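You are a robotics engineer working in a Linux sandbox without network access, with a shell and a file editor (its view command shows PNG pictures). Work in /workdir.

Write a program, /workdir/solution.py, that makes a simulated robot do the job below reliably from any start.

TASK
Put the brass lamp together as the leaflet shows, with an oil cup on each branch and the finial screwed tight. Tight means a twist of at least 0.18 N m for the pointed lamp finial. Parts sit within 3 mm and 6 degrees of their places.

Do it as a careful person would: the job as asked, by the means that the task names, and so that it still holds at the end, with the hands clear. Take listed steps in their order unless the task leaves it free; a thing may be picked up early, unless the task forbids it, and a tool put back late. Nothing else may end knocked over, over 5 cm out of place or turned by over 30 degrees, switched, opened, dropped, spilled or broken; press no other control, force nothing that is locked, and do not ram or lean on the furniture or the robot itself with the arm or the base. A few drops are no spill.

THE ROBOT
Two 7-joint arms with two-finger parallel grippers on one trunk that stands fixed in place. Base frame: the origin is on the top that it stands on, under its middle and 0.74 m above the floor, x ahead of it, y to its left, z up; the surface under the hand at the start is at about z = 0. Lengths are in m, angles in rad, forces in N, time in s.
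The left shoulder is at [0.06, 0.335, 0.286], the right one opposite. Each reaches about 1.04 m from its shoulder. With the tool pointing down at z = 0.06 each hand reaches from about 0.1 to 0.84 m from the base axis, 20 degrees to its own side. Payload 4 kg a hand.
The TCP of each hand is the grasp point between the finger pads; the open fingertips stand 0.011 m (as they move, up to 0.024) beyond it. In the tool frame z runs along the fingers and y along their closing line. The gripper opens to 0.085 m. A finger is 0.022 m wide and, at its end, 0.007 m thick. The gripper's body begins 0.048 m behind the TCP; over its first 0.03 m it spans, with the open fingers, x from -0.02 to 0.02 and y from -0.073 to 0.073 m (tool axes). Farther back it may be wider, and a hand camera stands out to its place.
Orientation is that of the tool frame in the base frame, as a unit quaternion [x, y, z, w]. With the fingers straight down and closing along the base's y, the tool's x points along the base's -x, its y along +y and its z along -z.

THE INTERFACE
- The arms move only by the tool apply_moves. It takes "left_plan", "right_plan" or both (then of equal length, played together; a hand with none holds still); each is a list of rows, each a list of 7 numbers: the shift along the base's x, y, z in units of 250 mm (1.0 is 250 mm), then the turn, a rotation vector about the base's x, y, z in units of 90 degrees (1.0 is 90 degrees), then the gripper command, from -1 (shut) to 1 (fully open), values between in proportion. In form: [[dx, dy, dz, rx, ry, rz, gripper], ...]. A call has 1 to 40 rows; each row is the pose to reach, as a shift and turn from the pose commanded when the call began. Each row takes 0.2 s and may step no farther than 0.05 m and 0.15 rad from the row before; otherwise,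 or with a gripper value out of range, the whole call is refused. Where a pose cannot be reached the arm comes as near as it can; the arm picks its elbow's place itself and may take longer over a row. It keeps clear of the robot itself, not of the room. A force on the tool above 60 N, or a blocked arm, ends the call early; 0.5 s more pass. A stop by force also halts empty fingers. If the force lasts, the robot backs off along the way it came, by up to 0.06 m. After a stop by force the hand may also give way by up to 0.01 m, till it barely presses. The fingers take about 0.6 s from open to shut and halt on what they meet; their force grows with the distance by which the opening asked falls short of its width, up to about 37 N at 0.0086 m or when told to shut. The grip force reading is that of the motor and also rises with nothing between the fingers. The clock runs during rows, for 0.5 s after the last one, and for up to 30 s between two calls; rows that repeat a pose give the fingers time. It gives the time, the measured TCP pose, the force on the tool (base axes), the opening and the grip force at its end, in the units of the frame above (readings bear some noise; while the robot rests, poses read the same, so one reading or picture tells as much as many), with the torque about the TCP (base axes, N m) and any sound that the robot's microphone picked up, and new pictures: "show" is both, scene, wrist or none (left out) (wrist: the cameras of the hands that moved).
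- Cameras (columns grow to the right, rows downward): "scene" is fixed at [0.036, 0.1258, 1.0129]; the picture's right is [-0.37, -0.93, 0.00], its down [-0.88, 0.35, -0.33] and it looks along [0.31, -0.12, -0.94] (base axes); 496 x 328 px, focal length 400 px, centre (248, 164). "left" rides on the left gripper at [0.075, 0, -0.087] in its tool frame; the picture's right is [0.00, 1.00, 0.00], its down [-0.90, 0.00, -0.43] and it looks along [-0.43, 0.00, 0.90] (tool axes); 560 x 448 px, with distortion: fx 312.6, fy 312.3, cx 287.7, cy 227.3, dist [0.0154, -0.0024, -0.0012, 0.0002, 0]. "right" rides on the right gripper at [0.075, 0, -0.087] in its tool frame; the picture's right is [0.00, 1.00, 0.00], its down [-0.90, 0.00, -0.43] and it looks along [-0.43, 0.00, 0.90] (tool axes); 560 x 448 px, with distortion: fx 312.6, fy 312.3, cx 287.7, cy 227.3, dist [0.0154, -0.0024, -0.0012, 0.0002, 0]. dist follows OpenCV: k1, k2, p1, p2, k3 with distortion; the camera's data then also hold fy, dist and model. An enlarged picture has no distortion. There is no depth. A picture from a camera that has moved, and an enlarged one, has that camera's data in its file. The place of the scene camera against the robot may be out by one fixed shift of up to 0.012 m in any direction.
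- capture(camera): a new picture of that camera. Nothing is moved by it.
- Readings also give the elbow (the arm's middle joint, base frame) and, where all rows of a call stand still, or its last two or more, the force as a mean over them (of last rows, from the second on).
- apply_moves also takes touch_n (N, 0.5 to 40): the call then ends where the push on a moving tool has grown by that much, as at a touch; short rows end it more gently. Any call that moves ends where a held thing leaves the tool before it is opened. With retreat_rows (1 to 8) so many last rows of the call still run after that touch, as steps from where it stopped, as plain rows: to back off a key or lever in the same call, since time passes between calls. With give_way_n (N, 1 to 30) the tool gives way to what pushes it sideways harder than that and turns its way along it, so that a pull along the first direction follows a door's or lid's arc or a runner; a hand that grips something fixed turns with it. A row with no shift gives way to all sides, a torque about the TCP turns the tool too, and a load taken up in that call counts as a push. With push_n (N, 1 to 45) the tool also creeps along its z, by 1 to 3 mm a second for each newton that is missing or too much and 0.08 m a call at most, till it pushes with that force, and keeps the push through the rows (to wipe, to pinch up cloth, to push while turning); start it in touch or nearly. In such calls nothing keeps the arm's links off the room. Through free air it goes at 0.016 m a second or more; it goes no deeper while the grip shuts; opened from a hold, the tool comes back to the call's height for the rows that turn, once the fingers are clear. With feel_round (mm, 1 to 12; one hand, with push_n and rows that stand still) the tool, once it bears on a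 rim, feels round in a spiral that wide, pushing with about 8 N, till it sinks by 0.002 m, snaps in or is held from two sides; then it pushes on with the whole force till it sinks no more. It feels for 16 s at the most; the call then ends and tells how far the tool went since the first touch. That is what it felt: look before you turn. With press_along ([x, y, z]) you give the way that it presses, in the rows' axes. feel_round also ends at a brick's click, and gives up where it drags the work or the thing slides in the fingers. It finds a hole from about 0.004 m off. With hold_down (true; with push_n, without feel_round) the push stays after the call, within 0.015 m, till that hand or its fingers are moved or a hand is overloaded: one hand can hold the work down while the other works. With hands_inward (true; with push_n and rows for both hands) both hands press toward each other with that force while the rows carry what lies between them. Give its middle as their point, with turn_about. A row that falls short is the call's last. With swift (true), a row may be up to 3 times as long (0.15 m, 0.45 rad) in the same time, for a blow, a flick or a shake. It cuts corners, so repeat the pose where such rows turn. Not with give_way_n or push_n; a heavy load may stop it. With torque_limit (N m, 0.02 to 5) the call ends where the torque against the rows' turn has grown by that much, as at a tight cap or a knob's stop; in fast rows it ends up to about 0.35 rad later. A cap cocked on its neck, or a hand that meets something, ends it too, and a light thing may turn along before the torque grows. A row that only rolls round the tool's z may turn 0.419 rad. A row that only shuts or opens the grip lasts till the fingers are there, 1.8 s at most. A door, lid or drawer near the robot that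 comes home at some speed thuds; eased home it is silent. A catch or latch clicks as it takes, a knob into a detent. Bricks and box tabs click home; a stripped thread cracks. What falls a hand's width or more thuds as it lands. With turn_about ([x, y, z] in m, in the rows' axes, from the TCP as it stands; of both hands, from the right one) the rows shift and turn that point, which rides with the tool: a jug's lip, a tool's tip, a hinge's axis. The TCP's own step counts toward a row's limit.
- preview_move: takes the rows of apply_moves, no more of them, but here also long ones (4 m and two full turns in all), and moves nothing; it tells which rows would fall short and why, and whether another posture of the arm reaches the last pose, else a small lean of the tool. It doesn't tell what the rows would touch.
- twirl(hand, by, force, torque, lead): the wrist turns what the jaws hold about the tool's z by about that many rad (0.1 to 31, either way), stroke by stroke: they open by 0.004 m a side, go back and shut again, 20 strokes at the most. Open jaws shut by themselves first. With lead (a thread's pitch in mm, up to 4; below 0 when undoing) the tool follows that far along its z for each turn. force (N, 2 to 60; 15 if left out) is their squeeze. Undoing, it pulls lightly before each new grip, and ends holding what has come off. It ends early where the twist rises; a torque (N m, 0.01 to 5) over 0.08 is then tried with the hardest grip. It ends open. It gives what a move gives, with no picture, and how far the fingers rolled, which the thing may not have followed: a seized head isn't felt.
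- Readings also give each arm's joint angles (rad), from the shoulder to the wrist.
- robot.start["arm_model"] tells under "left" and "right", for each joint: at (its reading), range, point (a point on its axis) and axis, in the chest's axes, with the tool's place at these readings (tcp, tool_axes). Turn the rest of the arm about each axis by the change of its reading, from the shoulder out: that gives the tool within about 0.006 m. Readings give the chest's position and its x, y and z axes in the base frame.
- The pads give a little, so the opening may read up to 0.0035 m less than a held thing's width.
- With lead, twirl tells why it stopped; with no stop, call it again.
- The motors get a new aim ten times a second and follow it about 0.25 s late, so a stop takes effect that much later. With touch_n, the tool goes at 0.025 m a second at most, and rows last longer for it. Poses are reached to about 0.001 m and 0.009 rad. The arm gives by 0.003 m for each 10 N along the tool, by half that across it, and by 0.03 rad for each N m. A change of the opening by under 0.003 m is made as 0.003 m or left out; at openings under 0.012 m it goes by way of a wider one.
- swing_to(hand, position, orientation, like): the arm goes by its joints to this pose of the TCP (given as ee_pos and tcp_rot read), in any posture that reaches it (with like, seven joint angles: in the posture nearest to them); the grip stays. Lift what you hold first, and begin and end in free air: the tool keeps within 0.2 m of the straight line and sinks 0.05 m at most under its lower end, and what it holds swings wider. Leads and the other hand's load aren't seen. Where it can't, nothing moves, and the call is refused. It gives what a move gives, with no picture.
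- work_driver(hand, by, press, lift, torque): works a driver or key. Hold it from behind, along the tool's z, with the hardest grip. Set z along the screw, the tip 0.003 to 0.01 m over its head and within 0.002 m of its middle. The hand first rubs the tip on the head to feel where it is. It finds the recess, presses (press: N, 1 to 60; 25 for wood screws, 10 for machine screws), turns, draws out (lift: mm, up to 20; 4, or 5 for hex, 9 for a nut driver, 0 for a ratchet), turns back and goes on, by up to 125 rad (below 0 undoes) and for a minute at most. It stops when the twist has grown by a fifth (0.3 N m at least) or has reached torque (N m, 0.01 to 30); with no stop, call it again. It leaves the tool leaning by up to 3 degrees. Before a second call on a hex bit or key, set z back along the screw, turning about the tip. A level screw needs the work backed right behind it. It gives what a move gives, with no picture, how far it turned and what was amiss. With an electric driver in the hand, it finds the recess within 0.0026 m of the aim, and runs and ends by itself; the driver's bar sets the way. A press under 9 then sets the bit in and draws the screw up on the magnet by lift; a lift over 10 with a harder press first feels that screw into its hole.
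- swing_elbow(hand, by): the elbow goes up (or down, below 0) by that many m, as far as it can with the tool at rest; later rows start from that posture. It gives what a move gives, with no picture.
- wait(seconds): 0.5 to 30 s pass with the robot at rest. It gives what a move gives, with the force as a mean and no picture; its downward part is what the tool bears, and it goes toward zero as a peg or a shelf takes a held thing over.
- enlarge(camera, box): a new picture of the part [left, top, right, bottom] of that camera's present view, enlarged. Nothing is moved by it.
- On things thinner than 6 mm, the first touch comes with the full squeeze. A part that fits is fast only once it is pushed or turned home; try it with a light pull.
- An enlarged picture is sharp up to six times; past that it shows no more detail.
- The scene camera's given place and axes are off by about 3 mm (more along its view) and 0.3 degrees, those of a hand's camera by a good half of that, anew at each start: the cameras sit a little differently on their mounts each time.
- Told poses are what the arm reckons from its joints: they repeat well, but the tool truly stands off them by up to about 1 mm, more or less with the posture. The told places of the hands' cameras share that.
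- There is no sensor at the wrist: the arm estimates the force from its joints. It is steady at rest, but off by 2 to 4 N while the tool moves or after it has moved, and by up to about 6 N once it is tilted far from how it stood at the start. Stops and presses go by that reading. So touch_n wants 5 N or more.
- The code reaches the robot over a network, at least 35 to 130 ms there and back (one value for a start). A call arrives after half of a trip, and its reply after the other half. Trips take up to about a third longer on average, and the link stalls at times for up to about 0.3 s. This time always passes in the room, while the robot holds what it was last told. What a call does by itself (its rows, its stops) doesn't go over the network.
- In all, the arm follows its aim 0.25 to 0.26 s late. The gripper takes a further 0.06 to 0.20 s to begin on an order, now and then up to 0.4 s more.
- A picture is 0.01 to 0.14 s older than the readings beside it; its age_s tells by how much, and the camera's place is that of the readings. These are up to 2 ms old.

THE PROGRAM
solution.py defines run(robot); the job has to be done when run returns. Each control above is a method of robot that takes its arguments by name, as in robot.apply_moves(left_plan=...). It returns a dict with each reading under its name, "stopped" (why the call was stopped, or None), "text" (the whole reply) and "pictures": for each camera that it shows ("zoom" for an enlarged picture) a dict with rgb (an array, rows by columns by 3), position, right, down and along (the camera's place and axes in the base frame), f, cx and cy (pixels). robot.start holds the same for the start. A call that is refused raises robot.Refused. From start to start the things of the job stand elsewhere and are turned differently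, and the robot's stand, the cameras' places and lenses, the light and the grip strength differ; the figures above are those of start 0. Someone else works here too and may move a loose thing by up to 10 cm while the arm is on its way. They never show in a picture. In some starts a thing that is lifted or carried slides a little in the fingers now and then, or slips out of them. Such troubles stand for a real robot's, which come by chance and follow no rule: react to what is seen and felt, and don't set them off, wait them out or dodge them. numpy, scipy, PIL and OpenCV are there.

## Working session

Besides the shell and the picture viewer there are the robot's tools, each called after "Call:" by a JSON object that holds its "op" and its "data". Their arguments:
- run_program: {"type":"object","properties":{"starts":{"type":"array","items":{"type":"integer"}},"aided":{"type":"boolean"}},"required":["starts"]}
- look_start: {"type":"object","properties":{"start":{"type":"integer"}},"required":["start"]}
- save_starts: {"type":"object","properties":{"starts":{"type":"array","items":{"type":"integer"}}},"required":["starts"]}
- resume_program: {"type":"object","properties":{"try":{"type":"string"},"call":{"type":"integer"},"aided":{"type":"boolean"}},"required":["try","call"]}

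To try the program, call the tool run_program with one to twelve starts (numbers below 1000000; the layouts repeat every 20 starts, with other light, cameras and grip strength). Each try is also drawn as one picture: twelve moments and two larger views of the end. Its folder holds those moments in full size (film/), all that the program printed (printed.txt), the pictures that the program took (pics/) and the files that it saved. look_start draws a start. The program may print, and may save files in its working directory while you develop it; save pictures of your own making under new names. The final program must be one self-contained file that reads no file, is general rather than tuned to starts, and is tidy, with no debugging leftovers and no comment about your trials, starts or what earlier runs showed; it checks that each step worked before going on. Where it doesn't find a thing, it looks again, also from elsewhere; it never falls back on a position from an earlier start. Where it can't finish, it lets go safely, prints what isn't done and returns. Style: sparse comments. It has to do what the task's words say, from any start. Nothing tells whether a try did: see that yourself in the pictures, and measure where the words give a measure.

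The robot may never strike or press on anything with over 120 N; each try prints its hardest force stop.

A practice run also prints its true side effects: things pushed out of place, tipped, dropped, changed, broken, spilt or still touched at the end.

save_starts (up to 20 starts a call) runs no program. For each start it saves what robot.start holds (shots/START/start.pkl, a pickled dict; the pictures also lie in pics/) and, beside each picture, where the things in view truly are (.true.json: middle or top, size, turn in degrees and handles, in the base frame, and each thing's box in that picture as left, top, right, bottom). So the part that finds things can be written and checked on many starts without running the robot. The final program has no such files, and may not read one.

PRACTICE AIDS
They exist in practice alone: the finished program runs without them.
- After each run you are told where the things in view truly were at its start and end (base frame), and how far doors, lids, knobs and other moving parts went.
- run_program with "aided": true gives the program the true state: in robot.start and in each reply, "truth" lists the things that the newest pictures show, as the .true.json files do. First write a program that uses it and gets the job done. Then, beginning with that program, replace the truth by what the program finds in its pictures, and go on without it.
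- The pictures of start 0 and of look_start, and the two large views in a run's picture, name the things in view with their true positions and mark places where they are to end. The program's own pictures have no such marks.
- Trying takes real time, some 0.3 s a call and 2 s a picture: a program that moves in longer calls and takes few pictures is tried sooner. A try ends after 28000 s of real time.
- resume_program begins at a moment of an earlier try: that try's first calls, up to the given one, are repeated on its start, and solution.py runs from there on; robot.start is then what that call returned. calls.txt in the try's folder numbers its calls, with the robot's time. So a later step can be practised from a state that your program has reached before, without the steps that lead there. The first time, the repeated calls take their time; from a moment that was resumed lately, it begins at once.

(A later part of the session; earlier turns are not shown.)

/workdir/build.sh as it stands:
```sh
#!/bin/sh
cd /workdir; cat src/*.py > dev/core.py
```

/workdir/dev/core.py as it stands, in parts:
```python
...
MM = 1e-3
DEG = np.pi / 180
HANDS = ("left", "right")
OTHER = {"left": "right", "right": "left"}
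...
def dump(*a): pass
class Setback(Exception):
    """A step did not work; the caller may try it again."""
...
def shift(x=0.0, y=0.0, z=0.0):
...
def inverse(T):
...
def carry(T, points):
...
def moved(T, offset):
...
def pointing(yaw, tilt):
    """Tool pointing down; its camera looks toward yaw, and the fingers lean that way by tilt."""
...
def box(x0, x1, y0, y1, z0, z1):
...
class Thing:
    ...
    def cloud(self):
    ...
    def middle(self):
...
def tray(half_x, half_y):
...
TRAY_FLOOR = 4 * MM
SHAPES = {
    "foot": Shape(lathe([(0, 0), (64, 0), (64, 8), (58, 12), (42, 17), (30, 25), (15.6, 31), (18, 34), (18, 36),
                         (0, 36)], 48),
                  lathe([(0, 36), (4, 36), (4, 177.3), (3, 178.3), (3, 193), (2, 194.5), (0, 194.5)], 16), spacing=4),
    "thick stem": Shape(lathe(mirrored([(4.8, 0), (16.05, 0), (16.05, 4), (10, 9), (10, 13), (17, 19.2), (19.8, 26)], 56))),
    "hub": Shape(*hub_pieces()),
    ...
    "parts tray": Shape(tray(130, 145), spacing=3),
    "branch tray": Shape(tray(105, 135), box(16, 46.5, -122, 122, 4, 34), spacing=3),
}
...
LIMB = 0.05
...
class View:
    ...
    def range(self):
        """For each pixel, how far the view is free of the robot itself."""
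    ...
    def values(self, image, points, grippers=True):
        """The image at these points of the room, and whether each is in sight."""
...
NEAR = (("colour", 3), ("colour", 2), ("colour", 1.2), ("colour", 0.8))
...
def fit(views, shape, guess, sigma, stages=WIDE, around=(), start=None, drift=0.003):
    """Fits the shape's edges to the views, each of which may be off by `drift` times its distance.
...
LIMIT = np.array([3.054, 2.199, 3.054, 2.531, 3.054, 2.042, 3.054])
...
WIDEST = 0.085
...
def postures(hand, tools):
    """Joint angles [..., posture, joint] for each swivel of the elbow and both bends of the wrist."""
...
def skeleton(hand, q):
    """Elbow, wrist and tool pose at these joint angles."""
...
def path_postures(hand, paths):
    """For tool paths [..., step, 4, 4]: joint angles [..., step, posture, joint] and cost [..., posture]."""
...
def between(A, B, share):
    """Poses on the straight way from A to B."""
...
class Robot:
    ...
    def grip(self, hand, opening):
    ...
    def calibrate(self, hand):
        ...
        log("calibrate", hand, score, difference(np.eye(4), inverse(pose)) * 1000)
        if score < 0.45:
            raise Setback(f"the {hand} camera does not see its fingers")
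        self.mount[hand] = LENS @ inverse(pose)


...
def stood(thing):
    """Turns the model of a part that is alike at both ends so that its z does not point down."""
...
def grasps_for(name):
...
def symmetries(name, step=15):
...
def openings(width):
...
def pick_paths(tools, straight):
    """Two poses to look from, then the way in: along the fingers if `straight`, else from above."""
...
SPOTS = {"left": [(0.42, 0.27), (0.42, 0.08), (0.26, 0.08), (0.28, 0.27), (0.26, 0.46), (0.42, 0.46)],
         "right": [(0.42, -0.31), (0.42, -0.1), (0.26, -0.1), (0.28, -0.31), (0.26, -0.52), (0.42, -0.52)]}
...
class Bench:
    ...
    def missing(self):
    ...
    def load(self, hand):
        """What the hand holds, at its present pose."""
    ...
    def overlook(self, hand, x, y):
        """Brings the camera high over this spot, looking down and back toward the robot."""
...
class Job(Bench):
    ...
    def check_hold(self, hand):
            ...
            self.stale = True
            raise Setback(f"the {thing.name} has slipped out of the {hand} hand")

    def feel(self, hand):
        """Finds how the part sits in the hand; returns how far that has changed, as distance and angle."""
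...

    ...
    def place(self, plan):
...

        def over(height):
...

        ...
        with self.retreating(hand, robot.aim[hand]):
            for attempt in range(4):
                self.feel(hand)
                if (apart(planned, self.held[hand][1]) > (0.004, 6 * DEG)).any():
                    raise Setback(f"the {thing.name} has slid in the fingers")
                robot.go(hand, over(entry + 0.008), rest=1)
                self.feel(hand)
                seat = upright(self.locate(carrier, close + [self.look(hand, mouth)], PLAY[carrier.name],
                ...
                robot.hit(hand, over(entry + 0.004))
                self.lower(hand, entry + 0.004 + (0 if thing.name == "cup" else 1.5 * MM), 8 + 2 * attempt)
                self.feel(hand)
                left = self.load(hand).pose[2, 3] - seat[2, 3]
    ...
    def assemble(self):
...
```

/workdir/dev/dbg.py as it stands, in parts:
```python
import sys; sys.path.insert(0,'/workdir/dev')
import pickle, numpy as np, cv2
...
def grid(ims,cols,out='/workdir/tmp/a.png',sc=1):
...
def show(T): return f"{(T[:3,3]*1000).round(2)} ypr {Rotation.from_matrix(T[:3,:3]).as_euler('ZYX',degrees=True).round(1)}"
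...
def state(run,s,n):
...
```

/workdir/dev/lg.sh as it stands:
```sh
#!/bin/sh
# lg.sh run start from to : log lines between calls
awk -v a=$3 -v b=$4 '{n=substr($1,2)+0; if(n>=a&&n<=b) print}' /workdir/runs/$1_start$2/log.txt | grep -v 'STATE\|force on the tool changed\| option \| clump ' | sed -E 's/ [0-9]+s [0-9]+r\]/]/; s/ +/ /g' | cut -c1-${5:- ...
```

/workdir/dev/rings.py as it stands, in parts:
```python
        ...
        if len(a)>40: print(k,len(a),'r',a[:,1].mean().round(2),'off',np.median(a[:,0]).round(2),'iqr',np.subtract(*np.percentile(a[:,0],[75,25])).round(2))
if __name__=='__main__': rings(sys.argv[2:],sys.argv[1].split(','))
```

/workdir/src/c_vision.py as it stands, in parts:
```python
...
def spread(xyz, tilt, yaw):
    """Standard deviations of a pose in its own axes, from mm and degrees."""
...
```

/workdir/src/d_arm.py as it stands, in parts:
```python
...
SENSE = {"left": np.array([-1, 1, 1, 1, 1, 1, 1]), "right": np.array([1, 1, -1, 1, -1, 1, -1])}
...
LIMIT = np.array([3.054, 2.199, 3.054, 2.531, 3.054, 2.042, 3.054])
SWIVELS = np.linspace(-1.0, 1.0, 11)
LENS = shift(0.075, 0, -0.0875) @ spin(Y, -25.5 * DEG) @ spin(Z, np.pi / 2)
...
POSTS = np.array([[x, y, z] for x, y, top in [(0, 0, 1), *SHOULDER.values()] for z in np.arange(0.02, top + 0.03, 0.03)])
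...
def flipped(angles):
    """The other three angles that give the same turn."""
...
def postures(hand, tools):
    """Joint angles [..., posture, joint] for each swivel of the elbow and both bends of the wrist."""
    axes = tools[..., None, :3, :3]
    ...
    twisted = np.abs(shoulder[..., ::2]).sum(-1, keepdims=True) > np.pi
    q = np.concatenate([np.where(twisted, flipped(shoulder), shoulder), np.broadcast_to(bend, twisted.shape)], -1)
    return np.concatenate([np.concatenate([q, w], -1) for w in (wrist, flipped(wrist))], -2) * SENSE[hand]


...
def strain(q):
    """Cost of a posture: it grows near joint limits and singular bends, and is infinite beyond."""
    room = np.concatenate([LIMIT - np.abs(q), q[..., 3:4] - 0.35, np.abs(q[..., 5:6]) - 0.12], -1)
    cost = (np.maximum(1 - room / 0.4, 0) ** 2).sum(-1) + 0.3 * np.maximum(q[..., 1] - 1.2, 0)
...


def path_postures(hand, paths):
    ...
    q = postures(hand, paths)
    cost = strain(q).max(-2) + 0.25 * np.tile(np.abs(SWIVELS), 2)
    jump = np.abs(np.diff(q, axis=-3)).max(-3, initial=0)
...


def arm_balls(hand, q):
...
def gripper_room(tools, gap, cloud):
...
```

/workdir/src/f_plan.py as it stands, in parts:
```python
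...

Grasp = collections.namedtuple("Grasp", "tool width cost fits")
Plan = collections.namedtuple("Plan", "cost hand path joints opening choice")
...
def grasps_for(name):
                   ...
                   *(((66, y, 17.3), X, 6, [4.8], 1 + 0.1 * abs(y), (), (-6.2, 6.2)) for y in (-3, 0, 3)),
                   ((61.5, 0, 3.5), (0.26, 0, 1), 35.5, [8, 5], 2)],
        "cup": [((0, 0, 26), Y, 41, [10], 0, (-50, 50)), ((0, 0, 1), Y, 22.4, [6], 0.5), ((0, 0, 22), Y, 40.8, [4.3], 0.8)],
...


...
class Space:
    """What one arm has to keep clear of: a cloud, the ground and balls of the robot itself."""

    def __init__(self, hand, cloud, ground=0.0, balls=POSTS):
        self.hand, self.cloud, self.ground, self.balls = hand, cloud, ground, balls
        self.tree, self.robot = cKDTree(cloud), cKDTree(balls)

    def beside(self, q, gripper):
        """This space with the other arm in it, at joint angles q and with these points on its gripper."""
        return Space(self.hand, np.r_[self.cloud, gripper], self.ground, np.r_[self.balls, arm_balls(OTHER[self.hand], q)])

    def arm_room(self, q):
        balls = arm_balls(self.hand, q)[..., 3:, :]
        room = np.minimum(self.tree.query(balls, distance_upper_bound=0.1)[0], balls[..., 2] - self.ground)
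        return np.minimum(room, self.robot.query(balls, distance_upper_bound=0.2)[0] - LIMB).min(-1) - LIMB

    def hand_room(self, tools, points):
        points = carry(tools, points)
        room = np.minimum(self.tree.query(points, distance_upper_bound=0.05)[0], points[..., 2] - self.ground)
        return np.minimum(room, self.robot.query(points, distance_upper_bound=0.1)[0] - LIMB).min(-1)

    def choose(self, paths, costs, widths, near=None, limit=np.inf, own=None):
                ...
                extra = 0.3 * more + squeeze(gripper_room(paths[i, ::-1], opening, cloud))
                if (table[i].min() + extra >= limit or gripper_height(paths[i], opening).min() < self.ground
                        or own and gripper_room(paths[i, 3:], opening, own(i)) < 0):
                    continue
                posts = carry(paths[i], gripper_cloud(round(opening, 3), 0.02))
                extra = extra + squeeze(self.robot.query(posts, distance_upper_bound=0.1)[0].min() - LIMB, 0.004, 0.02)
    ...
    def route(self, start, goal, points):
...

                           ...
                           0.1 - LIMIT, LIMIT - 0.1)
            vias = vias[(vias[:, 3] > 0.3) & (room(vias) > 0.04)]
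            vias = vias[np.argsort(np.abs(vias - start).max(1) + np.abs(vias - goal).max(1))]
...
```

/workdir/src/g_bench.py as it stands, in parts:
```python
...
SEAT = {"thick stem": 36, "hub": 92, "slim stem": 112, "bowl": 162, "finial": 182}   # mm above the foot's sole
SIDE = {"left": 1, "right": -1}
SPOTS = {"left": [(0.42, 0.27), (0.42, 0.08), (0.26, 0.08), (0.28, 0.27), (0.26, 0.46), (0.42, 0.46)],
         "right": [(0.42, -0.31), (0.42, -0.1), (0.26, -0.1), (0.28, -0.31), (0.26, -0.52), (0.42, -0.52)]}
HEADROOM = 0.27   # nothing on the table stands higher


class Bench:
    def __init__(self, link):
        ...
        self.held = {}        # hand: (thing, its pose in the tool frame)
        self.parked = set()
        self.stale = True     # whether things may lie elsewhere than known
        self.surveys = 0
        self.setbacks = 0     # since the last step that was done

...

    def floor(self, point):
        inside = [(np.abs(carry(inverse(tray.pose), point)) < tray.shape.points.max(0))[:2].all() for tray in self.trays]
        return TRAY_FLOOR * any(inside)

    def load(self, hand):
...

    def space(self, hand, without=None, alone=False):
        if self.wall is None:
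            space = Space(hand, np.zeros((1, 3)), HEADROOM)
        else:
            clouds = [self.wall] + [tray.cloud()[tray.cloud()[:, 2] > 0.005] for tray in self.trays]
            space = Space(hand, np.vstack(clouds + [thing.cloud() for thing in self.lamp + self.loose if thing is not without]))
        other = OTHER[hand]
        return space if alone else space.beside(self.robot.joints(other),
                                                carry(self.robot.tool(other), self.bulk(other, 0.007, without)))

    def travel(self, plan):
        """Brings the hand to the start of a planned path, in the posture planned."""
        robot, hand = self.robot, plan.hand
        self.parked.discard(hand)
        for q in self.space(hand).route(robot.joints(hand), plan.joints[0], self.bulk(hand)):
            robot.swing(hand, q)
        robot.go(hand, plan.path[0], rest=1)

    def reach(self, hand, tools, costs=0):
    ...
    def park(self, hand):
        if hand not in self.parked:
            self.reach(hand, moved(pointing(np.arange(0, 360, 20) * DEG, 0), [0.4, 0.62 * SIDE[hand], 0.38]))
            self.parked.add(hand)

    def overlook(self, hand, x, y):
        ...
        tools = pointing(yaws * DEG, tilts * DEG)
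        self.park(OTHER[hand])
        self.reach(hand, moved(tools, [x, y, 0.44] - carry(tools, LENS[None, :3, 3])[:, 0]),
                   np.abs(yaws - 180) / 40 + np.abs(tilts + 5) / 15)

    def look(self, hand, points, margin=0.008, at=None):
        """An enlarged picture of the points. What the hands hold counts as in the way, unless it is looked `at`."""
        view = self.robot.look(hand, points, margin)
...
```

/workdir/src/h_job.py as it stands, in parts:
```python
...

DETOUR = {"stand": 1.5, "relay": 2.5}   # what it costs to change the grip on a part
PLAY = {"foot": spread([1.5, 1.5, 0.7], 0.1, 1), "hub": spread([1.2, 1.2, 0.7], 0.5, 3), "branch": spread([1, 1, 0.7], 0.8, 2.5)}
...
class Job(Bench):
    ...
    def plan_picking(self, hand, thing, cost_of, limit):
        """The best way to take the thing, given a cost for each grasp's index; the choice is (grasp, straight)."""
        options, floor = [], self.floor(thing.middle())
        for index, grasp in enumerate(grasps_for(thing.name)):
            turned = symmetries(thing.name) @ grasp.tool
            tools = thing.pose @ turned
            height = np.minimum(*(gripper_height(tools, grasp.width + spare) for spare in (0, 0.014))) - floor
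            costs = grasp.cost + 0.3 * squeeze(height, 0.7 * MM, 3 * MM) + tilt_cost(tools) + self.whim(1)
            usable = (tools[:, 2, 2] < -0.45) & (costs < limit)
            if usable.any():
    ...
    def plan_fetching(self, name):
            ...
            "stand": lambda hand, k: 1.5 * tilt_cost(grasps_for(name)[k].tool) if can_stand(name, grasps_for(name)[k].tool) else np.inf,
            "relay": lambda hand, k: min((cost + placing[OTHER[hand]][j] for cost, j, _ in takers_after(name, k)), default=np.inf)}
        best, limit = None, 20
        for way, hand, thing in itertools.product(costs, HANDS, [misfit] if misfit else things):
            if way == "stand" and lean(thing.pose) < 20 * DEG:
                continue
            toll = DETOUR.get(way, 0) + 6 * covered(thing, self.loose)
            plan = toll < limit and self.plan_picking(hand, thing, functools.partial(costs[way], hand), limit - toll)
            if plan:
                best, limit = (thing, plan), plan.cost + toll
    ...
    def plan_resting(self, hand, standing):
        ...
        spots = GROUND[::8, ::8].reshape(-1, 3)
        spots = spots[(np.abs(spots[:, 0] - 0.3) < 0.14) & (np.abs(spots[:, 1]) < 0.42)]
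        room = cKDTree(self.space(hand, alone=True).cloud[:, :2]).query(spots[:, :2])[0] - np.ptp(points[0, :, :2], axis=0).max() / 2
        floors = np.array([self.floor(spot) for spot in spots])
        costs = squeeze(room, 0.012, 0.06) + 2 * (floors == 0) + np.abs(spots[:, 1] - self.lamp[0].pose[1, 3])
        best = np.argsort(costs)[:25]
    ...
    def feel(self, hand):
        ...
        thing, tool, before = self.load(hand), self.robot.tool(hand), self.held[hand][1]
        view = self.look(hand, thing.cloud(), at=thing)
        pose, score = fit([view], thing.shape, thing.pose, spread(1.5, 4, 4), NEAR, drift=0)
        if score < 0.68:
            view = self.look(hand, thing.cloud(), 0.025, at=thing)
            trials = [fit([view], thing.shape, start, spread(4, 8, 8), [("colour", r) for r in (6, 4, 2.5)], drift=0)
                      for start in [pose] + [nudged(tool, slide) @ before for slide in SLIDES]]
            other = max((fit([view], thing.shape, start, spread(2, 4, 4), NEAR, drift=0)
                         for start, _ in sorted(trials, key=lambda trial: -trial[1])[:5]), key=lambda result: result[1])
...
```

View /workdir/tmp/a.png

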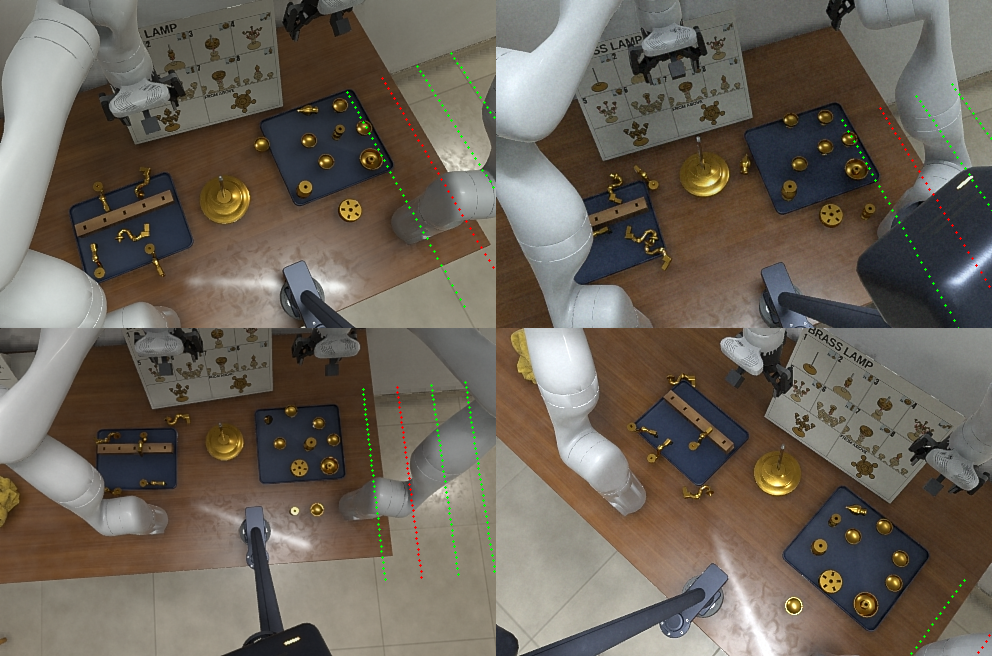

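```bash
cd /workdir; cp -r src src_021; python - <<'E'
import re
def sub(f,a,b,n=1):
    s=open(f).read(); assert s.count(a)>=1,(f,a); assert n==0 or s.count(a)==n,(f,a,s.count(a)); open(f,'w').write(s.replace(a,b))
f='src/d_arm.py'
sub(f,'''    """Joint angles [..., posture, joint] for each swivel of the elbow and both bends of the wrist."""''','''    """Joint angles [..., posture, joint] for each swivel of the elbow."""''')
sub(f,'''    q = np.concatenate([np.where(twisted, flipped(shoulder), shoulder), np.broadcast_to(bend, twisted.shape)], -1)
    return np.concatenate([np.concatenate([q, w], -1) for w in (wrist, flipped(wrist))], -2) * SENSE[hand]
''','''    shoulder = np.where(twisted, flipped(shoulder), shoulder)
    return np.concatenate([shoulder, np.broadcast_to(bend, twisted.shape), wrist], -1) * SENSE[hand]
''')
sub(f,'np.abs(q[..., 5:6]) - 0.12]','q[..., 5:6] - 0.12]')
sub(f,'0.25 * np.tile(np.abs(SWIVELS), 2)','0.25 * np.abs(SWIVELS)')
sub(f,'''SWIVELS = ''','''PARKED = np.array([-1.1, 0.2, 0, 1.4, 0, 1.54, 0])
SWIVELS = ''')
f='src/f_plan.py'
sub(f,'''Grasp = collections''','''HEADROOM = 0.27   # nothing on the table stands higher
ASIDE = 0.66      # farther to the side, the table is not looked at

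Grasp = collections''')
sub(f,'''((61.5, 0, 3.5), (0.26, 0, 1), 35.5, [8, 5], 2)],''','''((61.5, 0, 3.5), (0.26, 0, 1), 35.5, [8, 5], 2), ((0, 0, -3.2), Z, 32.8, [6, 3], 0.3)],''')
sub(f,'''    """What one arm has to keep clear of: a cloud, the ground and balls of the robot itself."""

    def __init__(self, hand, cloud, ground=0.0, balls=POSTS):
        self.hand, self.cloud, self.ground, self.balls = hand, cloud, ground, balls
''','''    """What one arm has to keep clear of: a cloud, the ground, the wall at x = depth and balls of the robot itself."""

    def __init__(self, hand, cloud, ground, depth, balls=POSTS):
        self.hand, self.cloud, self.ground, self.depth, self.balls = hand, cloud, ground, depth, balls
''')
sub(f,'''        return Space(self.hand, np.r_[self.cloud, gripper], self.ground, np.r_[self.balls, arm_balls(OTHER[self.hand], q)])

    def arm_room(self, q):
        balls = arm_balls(self.hand, q)[..., 3:, :]
        room = np.minimum(self.tree.query(balls, distance_upper_bound=0.1)[0], balls[..., 2] - self.ground)
        return np.minimum(room, self.robot.query(balls, distance_upper_bound=0.2)[0] - LIMB).min(-1) - LIMB

    def hand_room(self, tools, points):
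        points = carry(tools, points)
        room = np.minimum(self.tree.query(points, distance_upper_bound=0.05)[0], points[..., 2] - self.ground)
        return np.minimum(room, self.robot.query(points, distance_upper_bound=0.1)[0] - LIMB).min(-1)
''','''        return Space(self.hand, np.r_[self.cloud, gripper], self.ground, self.depth,
                     np.r_[self.balls, arm_balls(OTHER[self.hand], q)])

    def room(self, points, enough):
        """The least room round these points. Unseen things may lean on the wall or lie far to the side."""
        x, y, z = np.moveaxis(points, -1, 0)
        return np.min([z - self.ground, self.depth - x - 0.7 * np.maximum(HEADROOM - z, 0),
                       np.maximum(ASIDE - np.abs(y), z - HEADROOM),
                       self.tree.query(points, distance_upper_bound=enough)[0],
                       self.robot.query(points, distance_upper_bound=enough + LIMB)[0] - LIMB], axis=(0, -1))

    def arm_room(self, q):
        return self.room(arm_balls(self.hand, q)[..., 3:, :], 0.06 + LIMB) - LIMB

    def hand_room(self, tools, points):
        return self.room(carry(tools, points), 0.05)
''')
sub(f,'''                if (table[i].min() + extra >= limit or gripper_height(paths[i], opening).min() < self.ground
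                        or own and gripper_room(paths[i, 3:], opening, own(i)) < 0):
                    continue
''','''                if table[i].min() + extra >= limit or gripper_height(paths[i], opening).min() < self.ground:
                    continue
                if own:
                    extra = extra + 0.3 * squeeze(gripper_room(paths[i, 3:], opening, own(i)), 0, 2.5 * MM)
''')
sub(f,'vias[(vias[:, 3] > 0.3) & (room(vias) > 0.04)]','vias[(vias[:, [3, 5]] > 0.3).all(1) & (room(vias) > 0.04)]')
f='src/g_bench.py'
sub(f,'HEADROOM = 0.27   # nothing on the table stands higher\n','')
sub(f,'''    def floor(self, point):
        inside = [(np.abs(carry(inverse(tray.pose), point)) < tray.shape.points.max(0))[:2].all() for tray in self.trays]
        return TRAY_FLOOR * any(inside)
''','''    def floor(self, points):
        height = np.zeros(len(points))
        for shape, pose in self.trays:
            height[(np.abs(carry(inverse(pose), points)) < shape.points.max(0))[:, :2].all(1)] = TRAY_FLOOR
        return height
''')
sub(f,'''    def space(self, hand, without=None, alone=False):
        if self.wall is None:
            space = Space(hand, np.zeros((1, 3)), HEADROOM)
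        else:
            clouds = [self.wall] + [tray.cloud()[tray.cloud()[:, 2] > 0.005] for tray in self.trays]
            space = Space(hand, np.vstack(clouds + [thing.cloud() for thing in self.lamp + self.loose if thing is not without]))
        other = OTHER[hand]
        return space if alone else space.beside(self.robot.joints(other),
                                                carry(self.robot.tool(other), self.bulk(other, 0.007, without)))
''','''    def space(self, hand, without=None, alone=False):
        """The hand's surroundings, with the other arm where it is or, if `alone`, parked."""
        if self.wall is None:
            space = Space(hand, np.zeros((1, 3)), HEADROOM, FIRST_DEPTH)
        else:
            clouds = [self.wall] + [tray.cloud()[tray.cloud()[:, 2] > TRAY_FLOOR + MM] for tray in self.trays]
            clouds += [thing.cloud() for thing in self.lamp + self.loose if thing is not without]
            space = Space(hand, np.vstack(clouds), 0, max(self.wall[:, 0].max(), FIRST_DEPTH))
        other = OTHER[hand]
        if alone:
            return space.beside(PARKED, np.zeros((0, 3)))
        return space.beside(self.robot.joints(other), carry(self.robot.tool(other), self.bulk(other, 0.007, without)))
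''')
sub(f,'''SIDE = {"left": 1, "right": -1}\n''','''FIRST_DEPTH = 0.66   # how far ahead the hands go before the wall has been seen\n''')
sub(f,'''    def travel(self, plan):
        """Brings the hand to the start of a planned path, in the posture planned."""
        robot, hand = self.robot, plan.hand
        self.parked.discard(hand)
        for q in self.space(hand).route(robot.joints(hand), plan.joints[0], self.bulk(hand)):
            robot.swing(hand, q)
        robot.go(hand, plan.path[0], rest=1)
''','''    def swing(self, hand, goal):
        for q in self.space(hand).route(self.robot.joints(hand), goal, self.bulk(hand)):
            self.robot.swing(hand, q)

    def travel(self, plan):
        """Brings the hand to the start of a planned path, in the posture planned."""
        self.swing(plan.hand, plan.joints[0])
        self.robot.go(plan.hand, plan.path[0], rest=1)
''')
sub(f,'''        if hand not in self.parked:
            self.reach(hand, moved(pointing(np.arange(0, 360, 20) * DEG, 0), [0.4, 0.62 * SIDE[hand], 0.38]))
            self.parked.add(hand)
''','''        q = self.robot.joints(hand)
        if np.abs(q - PARKED)[:6].max() > 0.25:
            self.swing(hand, np.r_[PARKED[:6], np.clip(q[6], -2.5, 2.5)])
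''')
sub(f,'''        self.parked = set()\n''','''        self.failures = []    # (hand, place) of takings that went wrong\n''')
f='src/h_job.py'
sub(f,'''{"stand": 1.5, "relay": 2.5}''','''{"stand": 1.5, "relay": 2.5, "shift": 10}''')
sub(f,'''        options, floor = [], self.floor(thing.middle())
''','''        options = []
''')
sub(f,'''for spare in (0, 0.014))) - floor
            costs = grasp.cost + 0.3 * squeeze(height, 0.7 * MM, 3 * MM) + tilt_cost(tools) + self.whim(1)''','''for spare in (0, 0.014)))
            height -= np.max([self.floor(moved(tools, side * tools[:, :3, 1])[:, :3, 3]) for side in (grasp.width / 2, -grasp.width / 2)], 0)
            costs = grasp.cost + 0.3 * squeeze(height, 0.7 * MM, 3 * MM) + tilt_cost(tools) + self.whim(1)''')
sub(f,'''for cost, j, _ in takers_after(name, k)), default=np.inf)}''','''for cost, j, _ in takers_after(name, k)), default=np.inf),
            "shift": lambda hand, k: 0}''')
sub(f,'''        best, limit = None, 20\n''','''        best, limit = None, 40\n''')
sub(f,'''            toll = DETOUR.get(way, 0) + 6 * covered(thing, self.loose)
            plan = toll < limit and self.plan_picking(hand, thing, functools.partial(costs[way], hand), limit - toll)''','''            toll = DETOUR.get(way, 0) + 6 * covered(thing, self.loose)
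            toll += 2 * sum(hand == h and np.linalg.norm(place - thing.middle()) < 0.02 for h, place in self.failures)
            plan = toll < limit and self.plan_picking(hand, thing, functools.partial(costs[way], hand), min(limit - toll, 12))''')
sub(f,'''            self.stale = True
            raise Setback(f"no {name} can be taken")''','''            self.stale, self.setbacks = True, self.setbacks + 3
            raise Setback(f"no {name} can be taken")''')
sub(f,'''        spots = spots[(np.abs(spots[:, 0] - 0.3) < 0.14) & (np.abs(spots[:, 1]) < 0.42)]
''','''        known = np.array([other.middle() for other in self.trays + self.lamp])[:, 1]
        spots = spots[(np.abs(spots[:, 0] - 0.3) < 0.14) & (np.abs(spots[:, 1] - known.mean()) < np.ptp(known) / 2 + 0.1)]
''')
sub(f,'''        floors = np.array([self.floor(spot) for spot in spots])\n''','''        floors = self.floor(spots)\n''')
sub(f,'''        view = self.look(hand, thing.cloud(), at=thing)
        pose, score = fit([view], thing.shape, thing.pose, spread(1.5, 4, 4), NEAR, drift=0)
''','''        view, around = self.look(hand, thing.cloud(), at=thing), self.near(thing)
        pose, score = fit([view], thing.shape, thing.pose, spread(1.5, 4, 4), NEAR, around, drift=0)
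''')
sub(f,'''[("colour", r) for r in (6, 4, 2.5)], drift=0)''','''[("colour", r) for r in (6, 4, 2.5)], around, drift=0)''')
sub(f,'''spread(2, 4, 4), NEAR, drift=0)''','''spread(2, 4, 4), NEAR, around, drift=0)''')
sub(f,'''        self.park(OTHER[hand])
        self.close_in(thing, plan, *plan.choice)
        self.loose.remove(thing)
''','''        self.park(OTHER[hand])
        self.failures.append((hand, thing.middle()))
        self.close_in(thing, plan, *plan.choice)
        self.failures.pop()
        self.loose.remove(thing)
''')
E
./build.sh; grep -n "feel branch" runs/021_start7/log.txt | head -8 | cut -c1-120; sh dev/lg.sh 021 7 236 250
```

```text
68:[223 269s 276r] feel branch 0.01 0.6501 [ 0.319 -0.685 -0.489  0.086  0.382  0.289]
73:[234 278s 286r] feel branch 0.01 0.6694 [-0.17 -0.15  0.11  1.17 -0.16  0.11]
74:[237 280s 289r] feel branch 0.01 0.5003 [-0.147 -0.072  0.306 -0.029  0.295  0.419]
77:[243 285s 294r] feel branch 0.01 0.3208 [-0.16 -0.05  0.19 -1.3   0.04 -0.11]
113:[405 492s 438r] feel branch 0.01 0.6721 [-0.028 -0.021 -0.495  0.639 -0.102  0.378]
118:[417 504s 451r] feel branch 0.01 0.65 [-0.32  0.18  0.33 -1.55  0.09 -0.39]
119:[420 506s 455r] feel branch 0.01 0.4539 [-0.706 -0.222  0.654  0.35   0.062  0.242]
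125:[429 513s 463r] feel branch 0.01 0.346 [ 0.13 -0.64  0.04 -2.08  0.19  0.12]
[237] feel branch 0.01 0.5003 [-0.147 -0.072 0.306 -0.029 0.295 0.419]
[238] locate hub 0.8507 [ 0.239 0.083 -0.138 -0.111 0.049 0.021]
[241] down 2.963 [ 0.11 0.62 -22.14] [-2.1 0. 4.4]
[243] feel branch 0.01 0.3208 [-0.16 -0.05 0.19 -1.3 0.04 -0.11]
[244] SETBACK it is unclear what the right hand holds feel:1522 < place:1655 < deliver:1730 < advance:1747 < advance:71 < assemble:1767
[244] rest branch False 2.278 [0.21 0.087 0.02 ]
[249] rested [-0.9 0.1 -1.02 -0.07 -0.15 -0.24] [-1.4 0.4 1.5]
```

```bash
cd /workdir; python tmp/mo.py tmp/a.png 3 0.8 0 runs/021_start7/d/0234_feel.jpg runs/021_start7/d/0237_feel.jpg runs/021_start7/d/0243_feel.jpg
```

```text
(no output)
```

View /workdir/tmp/a.png

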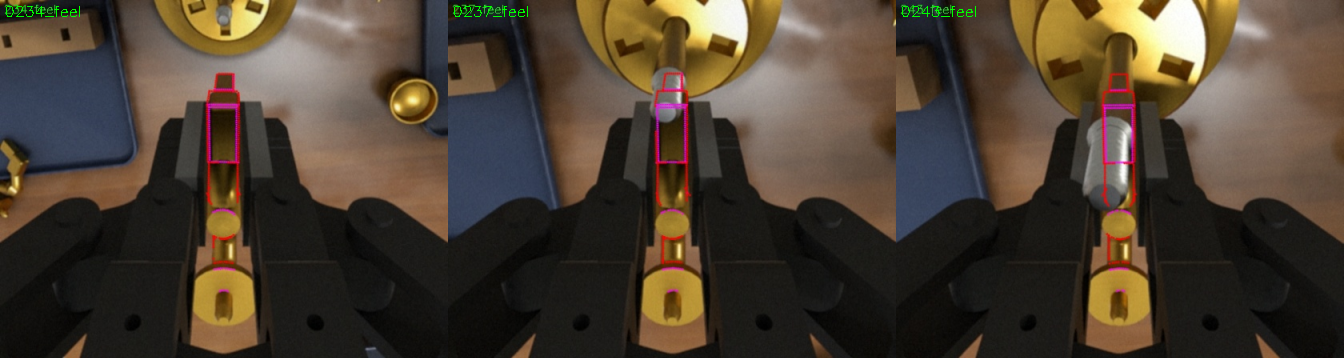

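```bash
cd /workdir; python - <<'E'
def sub(f,a,b,n=1):
    s=open(f).read(); assert s.count(a)>=1,(f,a); assert n==0 or s.count(a)==n,(f,a,s.count(a)); open(f,'w').write(s.replace(a,b))
f='src/h_job.py'
sub(f,'def feel(self, hand):','def feel(self, hand, least=0.45):')
sub(f,'''        if score < 0.45:
            self.stale = True
            raise Setback(f"it is unclear''','''        if score < least:
            self.stale = True
            raise Setback(f"it is unclear''')
sub(f,'''                robot.go(hand, over(entry + 0.008), rest=1)
                self.feel(hand)''','''                robot.go(hand, over(entry + 0.008), rest=1)
                self.feel(hand, 0.2)''')
sub(f,'''8 + 2 * attempt)
                self.feel(hand)''','''8 + 2 * attempt)
                self.feel(hand, 0.2)''')
sub(f,'''            for attempt in range(4):
                self.feel(hand)''','''            for attempt in range(4):
                self.feel(hand, 0.3)''')
E
./build.sh
cat > dev/mock.py <<'E'
"""kinematic stand-in for planner tests: perfect sight, my own crude drop physics"""
import sys,time,traceback; sys.path.insert(0,'/workdir/dev')
import core,mujoco
from dbg import *
def hulls(name):
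    s=SHAPES[name]
    if name=='branch':
        from scipy.sparse import coo_matrix; from scipy.sparse.csgraph import connected_components
        f=s.faces; n=len(s.points); k,l=connected_components(coo_matrix((np.ones(2*len(f)),(np.r_[f[:,0],f[:,1]],np.r_[f[:,1],f[:,2]])),(n,n)),directed=False)
        out=[s.points[l==i] for i in range(k)]; d=out.pop(); return out+[d[d[:,2]<0.0116],d[(d[:,2]>0.0114)&(np.hypot(d[:,0]-.066,d[:,1])<.004)]]
    if name=='foot': return [s.points[s.points[:,2]<0.026],s.points[np.hypot(*s.points[:,:2].T)<0.005]]
    if 'tray' in name:
        x,y,_=s.points.max(0)/MM
        b=[(-x,x,-y,y,-4,4),(-x,5-x,-y,y,0,14),(x-5,x,-y,y,0,14),(-x,x,-y,5-y,0,14),(-x,x,y-5,y,0,14)]+[(16,46.5,-122,122,4,34)]*(name=='branch tray')
        return [box(*k)[0]*MM for k in b]
    return [s.points]
def drop(thing,others,rng,kick=0):
    A=[];G=[];n=0
    def geoms(t,T):
        nonlocal n; o=''
        for h in hulls(t.name):
            n+=1; A.append(f'<mesh name="m{n}" maxhullvert="64" vertex="{" ".join(f"{v:.5f}" for v in carry(T,h).ravel())}"/>'); o+=f'<geom type="mesh" mesh="m{n}"/>'
        return o
    st=''.join(geoms(t,t.pose) for t in others if t is not thing and np.linalg.norm((t.middle()-thing.middle())[:2])<t.shape.radius+0.15); me=geoms(thing,np.eye(4))
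    m=mujoco.MjModel.from_xml_string(f'<mujoco><option timestep="0.001"/><default><geom condim="6" friction="0.6 0.002 0.0004" solref="0.004 1" density="5000"/></default><asset>{"".join(A)}</asset><worldbody><geom type="plane" size="2 2 1"/>{st}<body><freejoint/>{me}</body></worldbody></mujoco>')
    d=mujoco.MjData(m); d.qpos[:3]=thing.pose[:3,3]; d.qpos[3:]=np.roll(Rotation.from_matrix(thing.pose[:3,:3]).as_quat(),1); d.qvel[3:]=rng.normal(0,0.2+kick,3)
    mujoco.mj_step(m,d,2000)
    T=shift(*d.qpos[:3]); T[:3,:3]=Rotation.from_quat(np.roll(d.qpos[3:],-1)).as_matrix(); T[2,3]-=min(carry(T,thing.shape.points)[:,2].min(),0); thing.pose=T; stood(thing)
class MR(Robot):
    def __init__(s): s.q={h:PARKED.copy() for h in HANDS}; s.g={h:WIDEST for h in HANDS}; s.opening=dict(s.g); s.reading=collections.defaultdict(float); s.swings=0; s.width=0
    aim=property(lambda s:{h:s.tool(h) for h in HANDS})
    def tool(s,h): return skeleton(h,s.q[h])[2]
    def joints(s,h): return s.q[h]
    def gap(s,h): return s.g[h]
    def force(s,h): return np.zeros(3)
    def call(s,*a,**k): return 'twist'
    def swing(s,h,q): s.swings+=np.abs(q-s.q[h]).max(); s.q[h]=q
    def move(s,h,*goals,opening=None,**k):
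        if opening is not None: s.opening[h]=s.g[h]=min(opening,WIDEST) if opening else s.width
        for g in goals:
            for T in between(s.tool(h),g,np.linspace(0,1,4)[1:]):
                q=postures(h,T); c=np.abs(q-s.q[h])[:,:3].max(1)+9*(np.abs(q)>LIMIT).any(1)
                if c.min()>5: return None
                s.q[h]=q[c.argmin()]
class MJ(Job):
    def __init__(s,real,rng,slip):
        s.__dict__.update(real.__dict__); s.robot=MR(); s.held={}; s.failures=[]; s.rng=rng; s.slip=slip; s.air=[]; s.setbacks=0; s.stale=False
    def calibrate(s): pass
    def look(s,*a,**k): pass
    def refit(s,*a): pass
    def follow_lamp(s,*a): pass
    def inspect(s): pass
    def locate(s,t,*a): return t.pose,1
    def close_in(s,t,plan,g,st): s.robot.width=g.width; super().close_in(t,plan,g,st)
    def feel(s,h,*a):
        t=s.load(h)
        if not a and s.rng.random()<s.slip and t.middle()[2]<0.2 and np.linalg.norm((t.middle()-s.lamp[0].middle())[:2])>0.12:
            s.robot.g[h]=0; t.pose=moved(t.pose,-0.04*Z); s.loose.append(t); s.air.append((t,8)); s.check_hold(h)
        return np.zeros(2)
    def lower(s,h,depth,f): s.robot.move(h,moved(s.robot.tool(h),-(depth-0.0015)*Z))
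    def set_down(s,h,st):
        t=s.load(h); super().set_down(h,st)
        if s.stale: t.pose=moved(t.pose,0.0101*Z); s.air.append((t,0))
    def survey(s):
        for t,k in s.air: drop(t,s.trays+s.lamp+s.loose,s.rng,k)
        s.air=[]; s.stale=False
        for h in HANDS: s.robot.grip(h,WIDEST); s.overlook(h,*SPOTS[h][0])
def make(seed,slip=0.1):
    rng=np.random.default_rng(seed); s=3+seed%6; job=MJ(state('021',s,175),rng,slip)
    job.loose+=[t for t,_ in state('021',s,175).held.values()]
    tray=[t for t in job.trays if t.name=='branch tray'][0]
    br=[t for t in job.loose if t.name=='branch']; job.loose=[t for t in job.loose if t not in br]
    for t in br:
        while True:
            T=shift(*carry(tray.pose,np.array([rng.uniform(-.11,.11),rng.uniform(-.14,.14),.09]))); T[:3,:3]=Rotation.random(random_state=rng.integers(1e9)).as_matrix()
            t.pose=T@shift(*-t.shape.middle); drop(t,job.trays+job.lamp+job.loose,rng,3)
            if t.middle()[2]<0.05 and np.linalg.norm((t.middle()-job.lamp[0].middle())[:2])>0.09 and t.middle()[0]<0.47: break
        job.loose.append(t)
    return job
if __name__=='__main__':
    for seed in map(int,sys.argv[1:]):
        ev=[]; t0=time.time()
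        def log(*a):
            if a[0]=='SETBACK':
                ev.append('!'+str(a[1])[:34]+'@'+traceback.extract_tb(a[1].__traceback__)[2 if len(traceback.extract_tb(a[1].__traceback__))>2 else -1].name)
                if 'slipped' not in str(a[1]): pickle.dump(job,open(f'/workdir/tmp/mock_{seed}_{sum(e[0]=="!" for e in ev)}.pkl','wb'))
            elif a[0]=='pick': ev.append(f'{a[1][:2]}{a[2][0].upper()}{a[3]:.0f}')
            elif a[0] in('relay','rest'): ev.append(a[0])
        core.log=log
        job=make(seed); job.assemble()
        print(seed,'OK' if job.checked else 'FAIL',f'{time.time()-t0:.0f}s sw{job.robot.swings:.0f}',' '.join(e for e,_ in itertools.groupby(ev)).replace('the ','').replace(' has slipped out of ','~')[:330],flush=True)
E
python - <<'E'
import sys; sys.path.insert(0,'/workdir/dev')
from dbg import *
for s in range(3,9):
    j=state('021',s,175); print(s,len(j.lamp),len(j.loose),j.held.keys())
E
export OMP_NUM_THREADS=1 OPENBLAS_NUM_THREADS=1; (timeout 560 python dev/mock.py 0 1 2 > tmp/m1.txt 2>&1 & timeout 560 python dev/mock.py 3 4 5 > tmp/m2.txt 2>&1; wait); cat tmp/m1.txt tmp/m2.txt | tail -30
```

```text
3 2 14 dict_keys([])
4 1 14 dict_keys(['right'])
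5 2 14 dict_keys([])
6 2 14 dict_keys([])
7 2 14 dict_keys([])
8 1 14 dict_keys(['right'])
0 OK 106s sw90 huL1 brR3 relay brL6 relay brL2 relay brR5 relay brL0 rest !branch cannot be fitted with t@deliver brR2 cuR0 !cup~rig@fetch cuR1 cuL0 !cup~lef@fetch cuR1 rest !cup~rig@deliver cuL1 slL0 boL0 fiL1
1 FAIL 74s sw29 thR1 huR0 brR1 relay brL4 relay !no branch can be taken@fetch
2 FAIL 55s sw44 huR1 brR2 relay brL3 relay brR4 relay brR4 relay !no branch can be taken@fetch
3 OK 122s sw77 huL1 !hub~lef@fetch huL1 brL3 brL4 relay brR3 relay brL4 relay brL1 relay !left arm finds no free way@deliver relay !left arm finds no free way@deliver relay !left arm finds no free way@deliver relay !left arm finds no free way@deliver relay cuR0 slR0 boR0 fiL2 rest fiR2 rest fiR0
4 FAIL 105s sw91 huR1 brL1 relay brR3 relay brL1 relay brR1 relay brL3 relay cuR0 cuL0 slL0 boL0 fiR4 !finial~@fetch !no finial can be taken@fetch
5 FAIL 56s sw64 thR1 huR0 !hub~rig@fetch huR1 brR2 relay brR3 relay brL4 relay brL4 relay !no branch can be taken@fetch
```

```bash
cd /workdir; cat > dev/why.py <<'E'
import sys; sys.path.insert(0,'/workdir/dev')
from mock import *
import __main__; __main__.MJ=MJ; __main__.MR=MR
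def load(f):
    job=pickle.load(open(f,'rb'))
    for t in job.trays+job.lamp+job.loose+[t for t,_ in job.held.values()]: t.shape=SHAPES[t.name]
    return job
def pic(job,t,px=4000):
    im=np.zeros((400,400,3),np.uint8); c=t.middle()
    for o in job.trays+job.lamp+job.loose:
        P=o.cloud(); P=P[np.argsort(P[:,2])]
        for p in P:
            u=(200-(p[1]-c[1])*px*.6,200-(p[0]-c[0])*px*.6); v=int(min(255,60+p[2]*6000))
            if 0<=u[0]<400 and 0<=u[1]<400: cv2.circle(im,(int(u[0]),int(u[1])),4,(v,v//2,0) if 'tray' in o.name else (0,v,v) if o is t else (0,v//2,v),-1)
    return im
def why(job,t):
    G=grasps_for(t.name); print(t.name,t.middle().round(3),show(t.pose).split('ypr')[1])
    for hand in HANDS:
        sp=job.space(hand,t,True); cnt=collections.defaultdict(collections.Counter); own=t.cloud(); cl=sp.cloud[sp.tree.query_ball_point(t.middle(),0.25)]
        for g in G:
            for tool in t.pose@symmetries(t.name,45)@g.tool:
                if tool[2,2]>-0.45: continue
                ht=min(gripper_height(tool,g.width+x) for x in (0,0.014))-job.floor(tool[None,:3,3])[0]
                r='height'
                if ht>0.0007:
                    r='room'
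                    for st in (0,1):
                        path=pick_paths(tool,st); o=openings(g.width)[1]
                        if gripper_room(path[::-1],o,cl)<0.001: continue
                        if gripper_room(path[3:],o,own)<0: r='own'; continue
                        q,table=path_postures(hand,path[[0,1,2,6]])
                        r='posture' if not np.isfinite(table).any() else 'arm' if sp.arm_room(q[:,np.isfinite(table)]).min(0).max()<0.015 else 'OK'
                        if r=='OK': break
                cnt[round(g.width*1e3,1)][r]+=1
        print('  ',hand,{k:dict(v) for k,v in cnt.items()})
if __name__=='__main__':
    ims=[]
    for f in sys.argv[1:]:
        job=load(f'/workdir/tmp/mock_{f}.pkl')
        for t in job.loose:
            if t.name==job.missing()[0]: why(job,t); ims.append(pic(job,t))
    grid(ims,5,sc=0.7)
E
ls tmp/mock_*; python dev/why.py 1_1 2_1 5_2 4_2
```

```text
tmp/mock_0_1.pkl
tmp/mock_1_1.pkl
tmp/mock_1_2.pkl
tmp/mock_1_3.pkl
tmp/mock_2_1.pkl
tmp/mock_2_2.pkl
tmp/mock_2_3.pkl
tmp/mock_3_2.pkl
tmp/mock_3_3.pkl
tmp/mock_3_4.pkl
tmp/mock_3_5.pkl
tmp/mock_4_2.pkl
tmp/mock_4_3.pkl
tmp/mock_4_4.pkl
tmp/mock_5_2.pkl
tmp/mock_5_3.pkl
tmp/mock_5_4.pkl
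branch [0.313 0.266 0.017]  [-100.6  -16.1  -81.6]
   left {10.0: {'height': 40}, 6.0: {'height': 5, 'room': 43}, 35.5: {'height': 4, 'room': 44}, 32.8: {'height': 32}}
   right {10.0: {'height': 40}, 6.0: {'height': 5, 'room': 43}, 35.5: {'height': 4, 'room': 44}, 32.8: {'height': 32}}
branch [0.315 0.077 0.035]  [  49.3  -29.8 -148.3]
   left {9.4: {'height': 30}, 10.0: {'room': 69, 'height': 7}, 6.0: {'height': 3, 'room': 3}, 35.5: {'room': 48}, 32.8: {'height': 16}}
   right {9.4: {'height': 30}, 10.0: {'room': 69, 'height': 7}, 6.0: {'height': 3, 'room': 3}, 35.5: {'room': 48}, 32.8: {'height': 16}}
branch [0.302 0.052 0.025]  [110.5 -21.9  97.4]
   left {10.0: {'height': 48}, 6.0: {'room': 33, 'height': 3}, 35.5: {'room': 48, 'height': 4}, 32.8: {'height': 30, 'room': 6}}
   right {10.0: {'height': 48}, 6.0: {'room': 33, 'height': 3}, 35.5: {'room': 48, 'height': 4}, 32.8: {'height': 30, 'room': 6}}
branch [0.382 0.375 0.012]  [-76.9  -5.3 -84.7]
   left {10.0: {'height': 38, 'room': 2}, 6.0: {'height': 9, 'room': 33}, 35.5: {'height': 40, 'room': 8}, 32.8: {'height': 36}}
   right {10.0: {'height': 38, 'room': 2}, 6.0: {'height': 9, 'room': 33}, 35.5: {'height': 40, 'room': 8}, 32.8: {'height': 36}}
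branch [0.182 0.338 0.008]  [-94.   -5.3  84.7]
   left {10.0: {'height': 38, 'room': 2}, 6.0: {'posture': 22, 'height': 20}, 35.5: {'height': 40, 'room': 8}, 32.8: {'height': 40}}
   right {10.0: {'height': 38, 'room': 2}, 6.0: {'OK': 6, 'arm': 16, 'height': 20}, 35.5: {'height': 40, 'room': 8}, 32.8: {'height': 40}}
finial [ 0.36  -0.06   0.015]  [ 83.5  34.1 -78.5]
   left {28.5: {'height': 104, 'room': 24}, 21.0: {'height': 32, 'room': 2}}
   right {28.5: {'height': 104, 'room': 24}, 21.0: {'height': 32, 'room': 2}}
```

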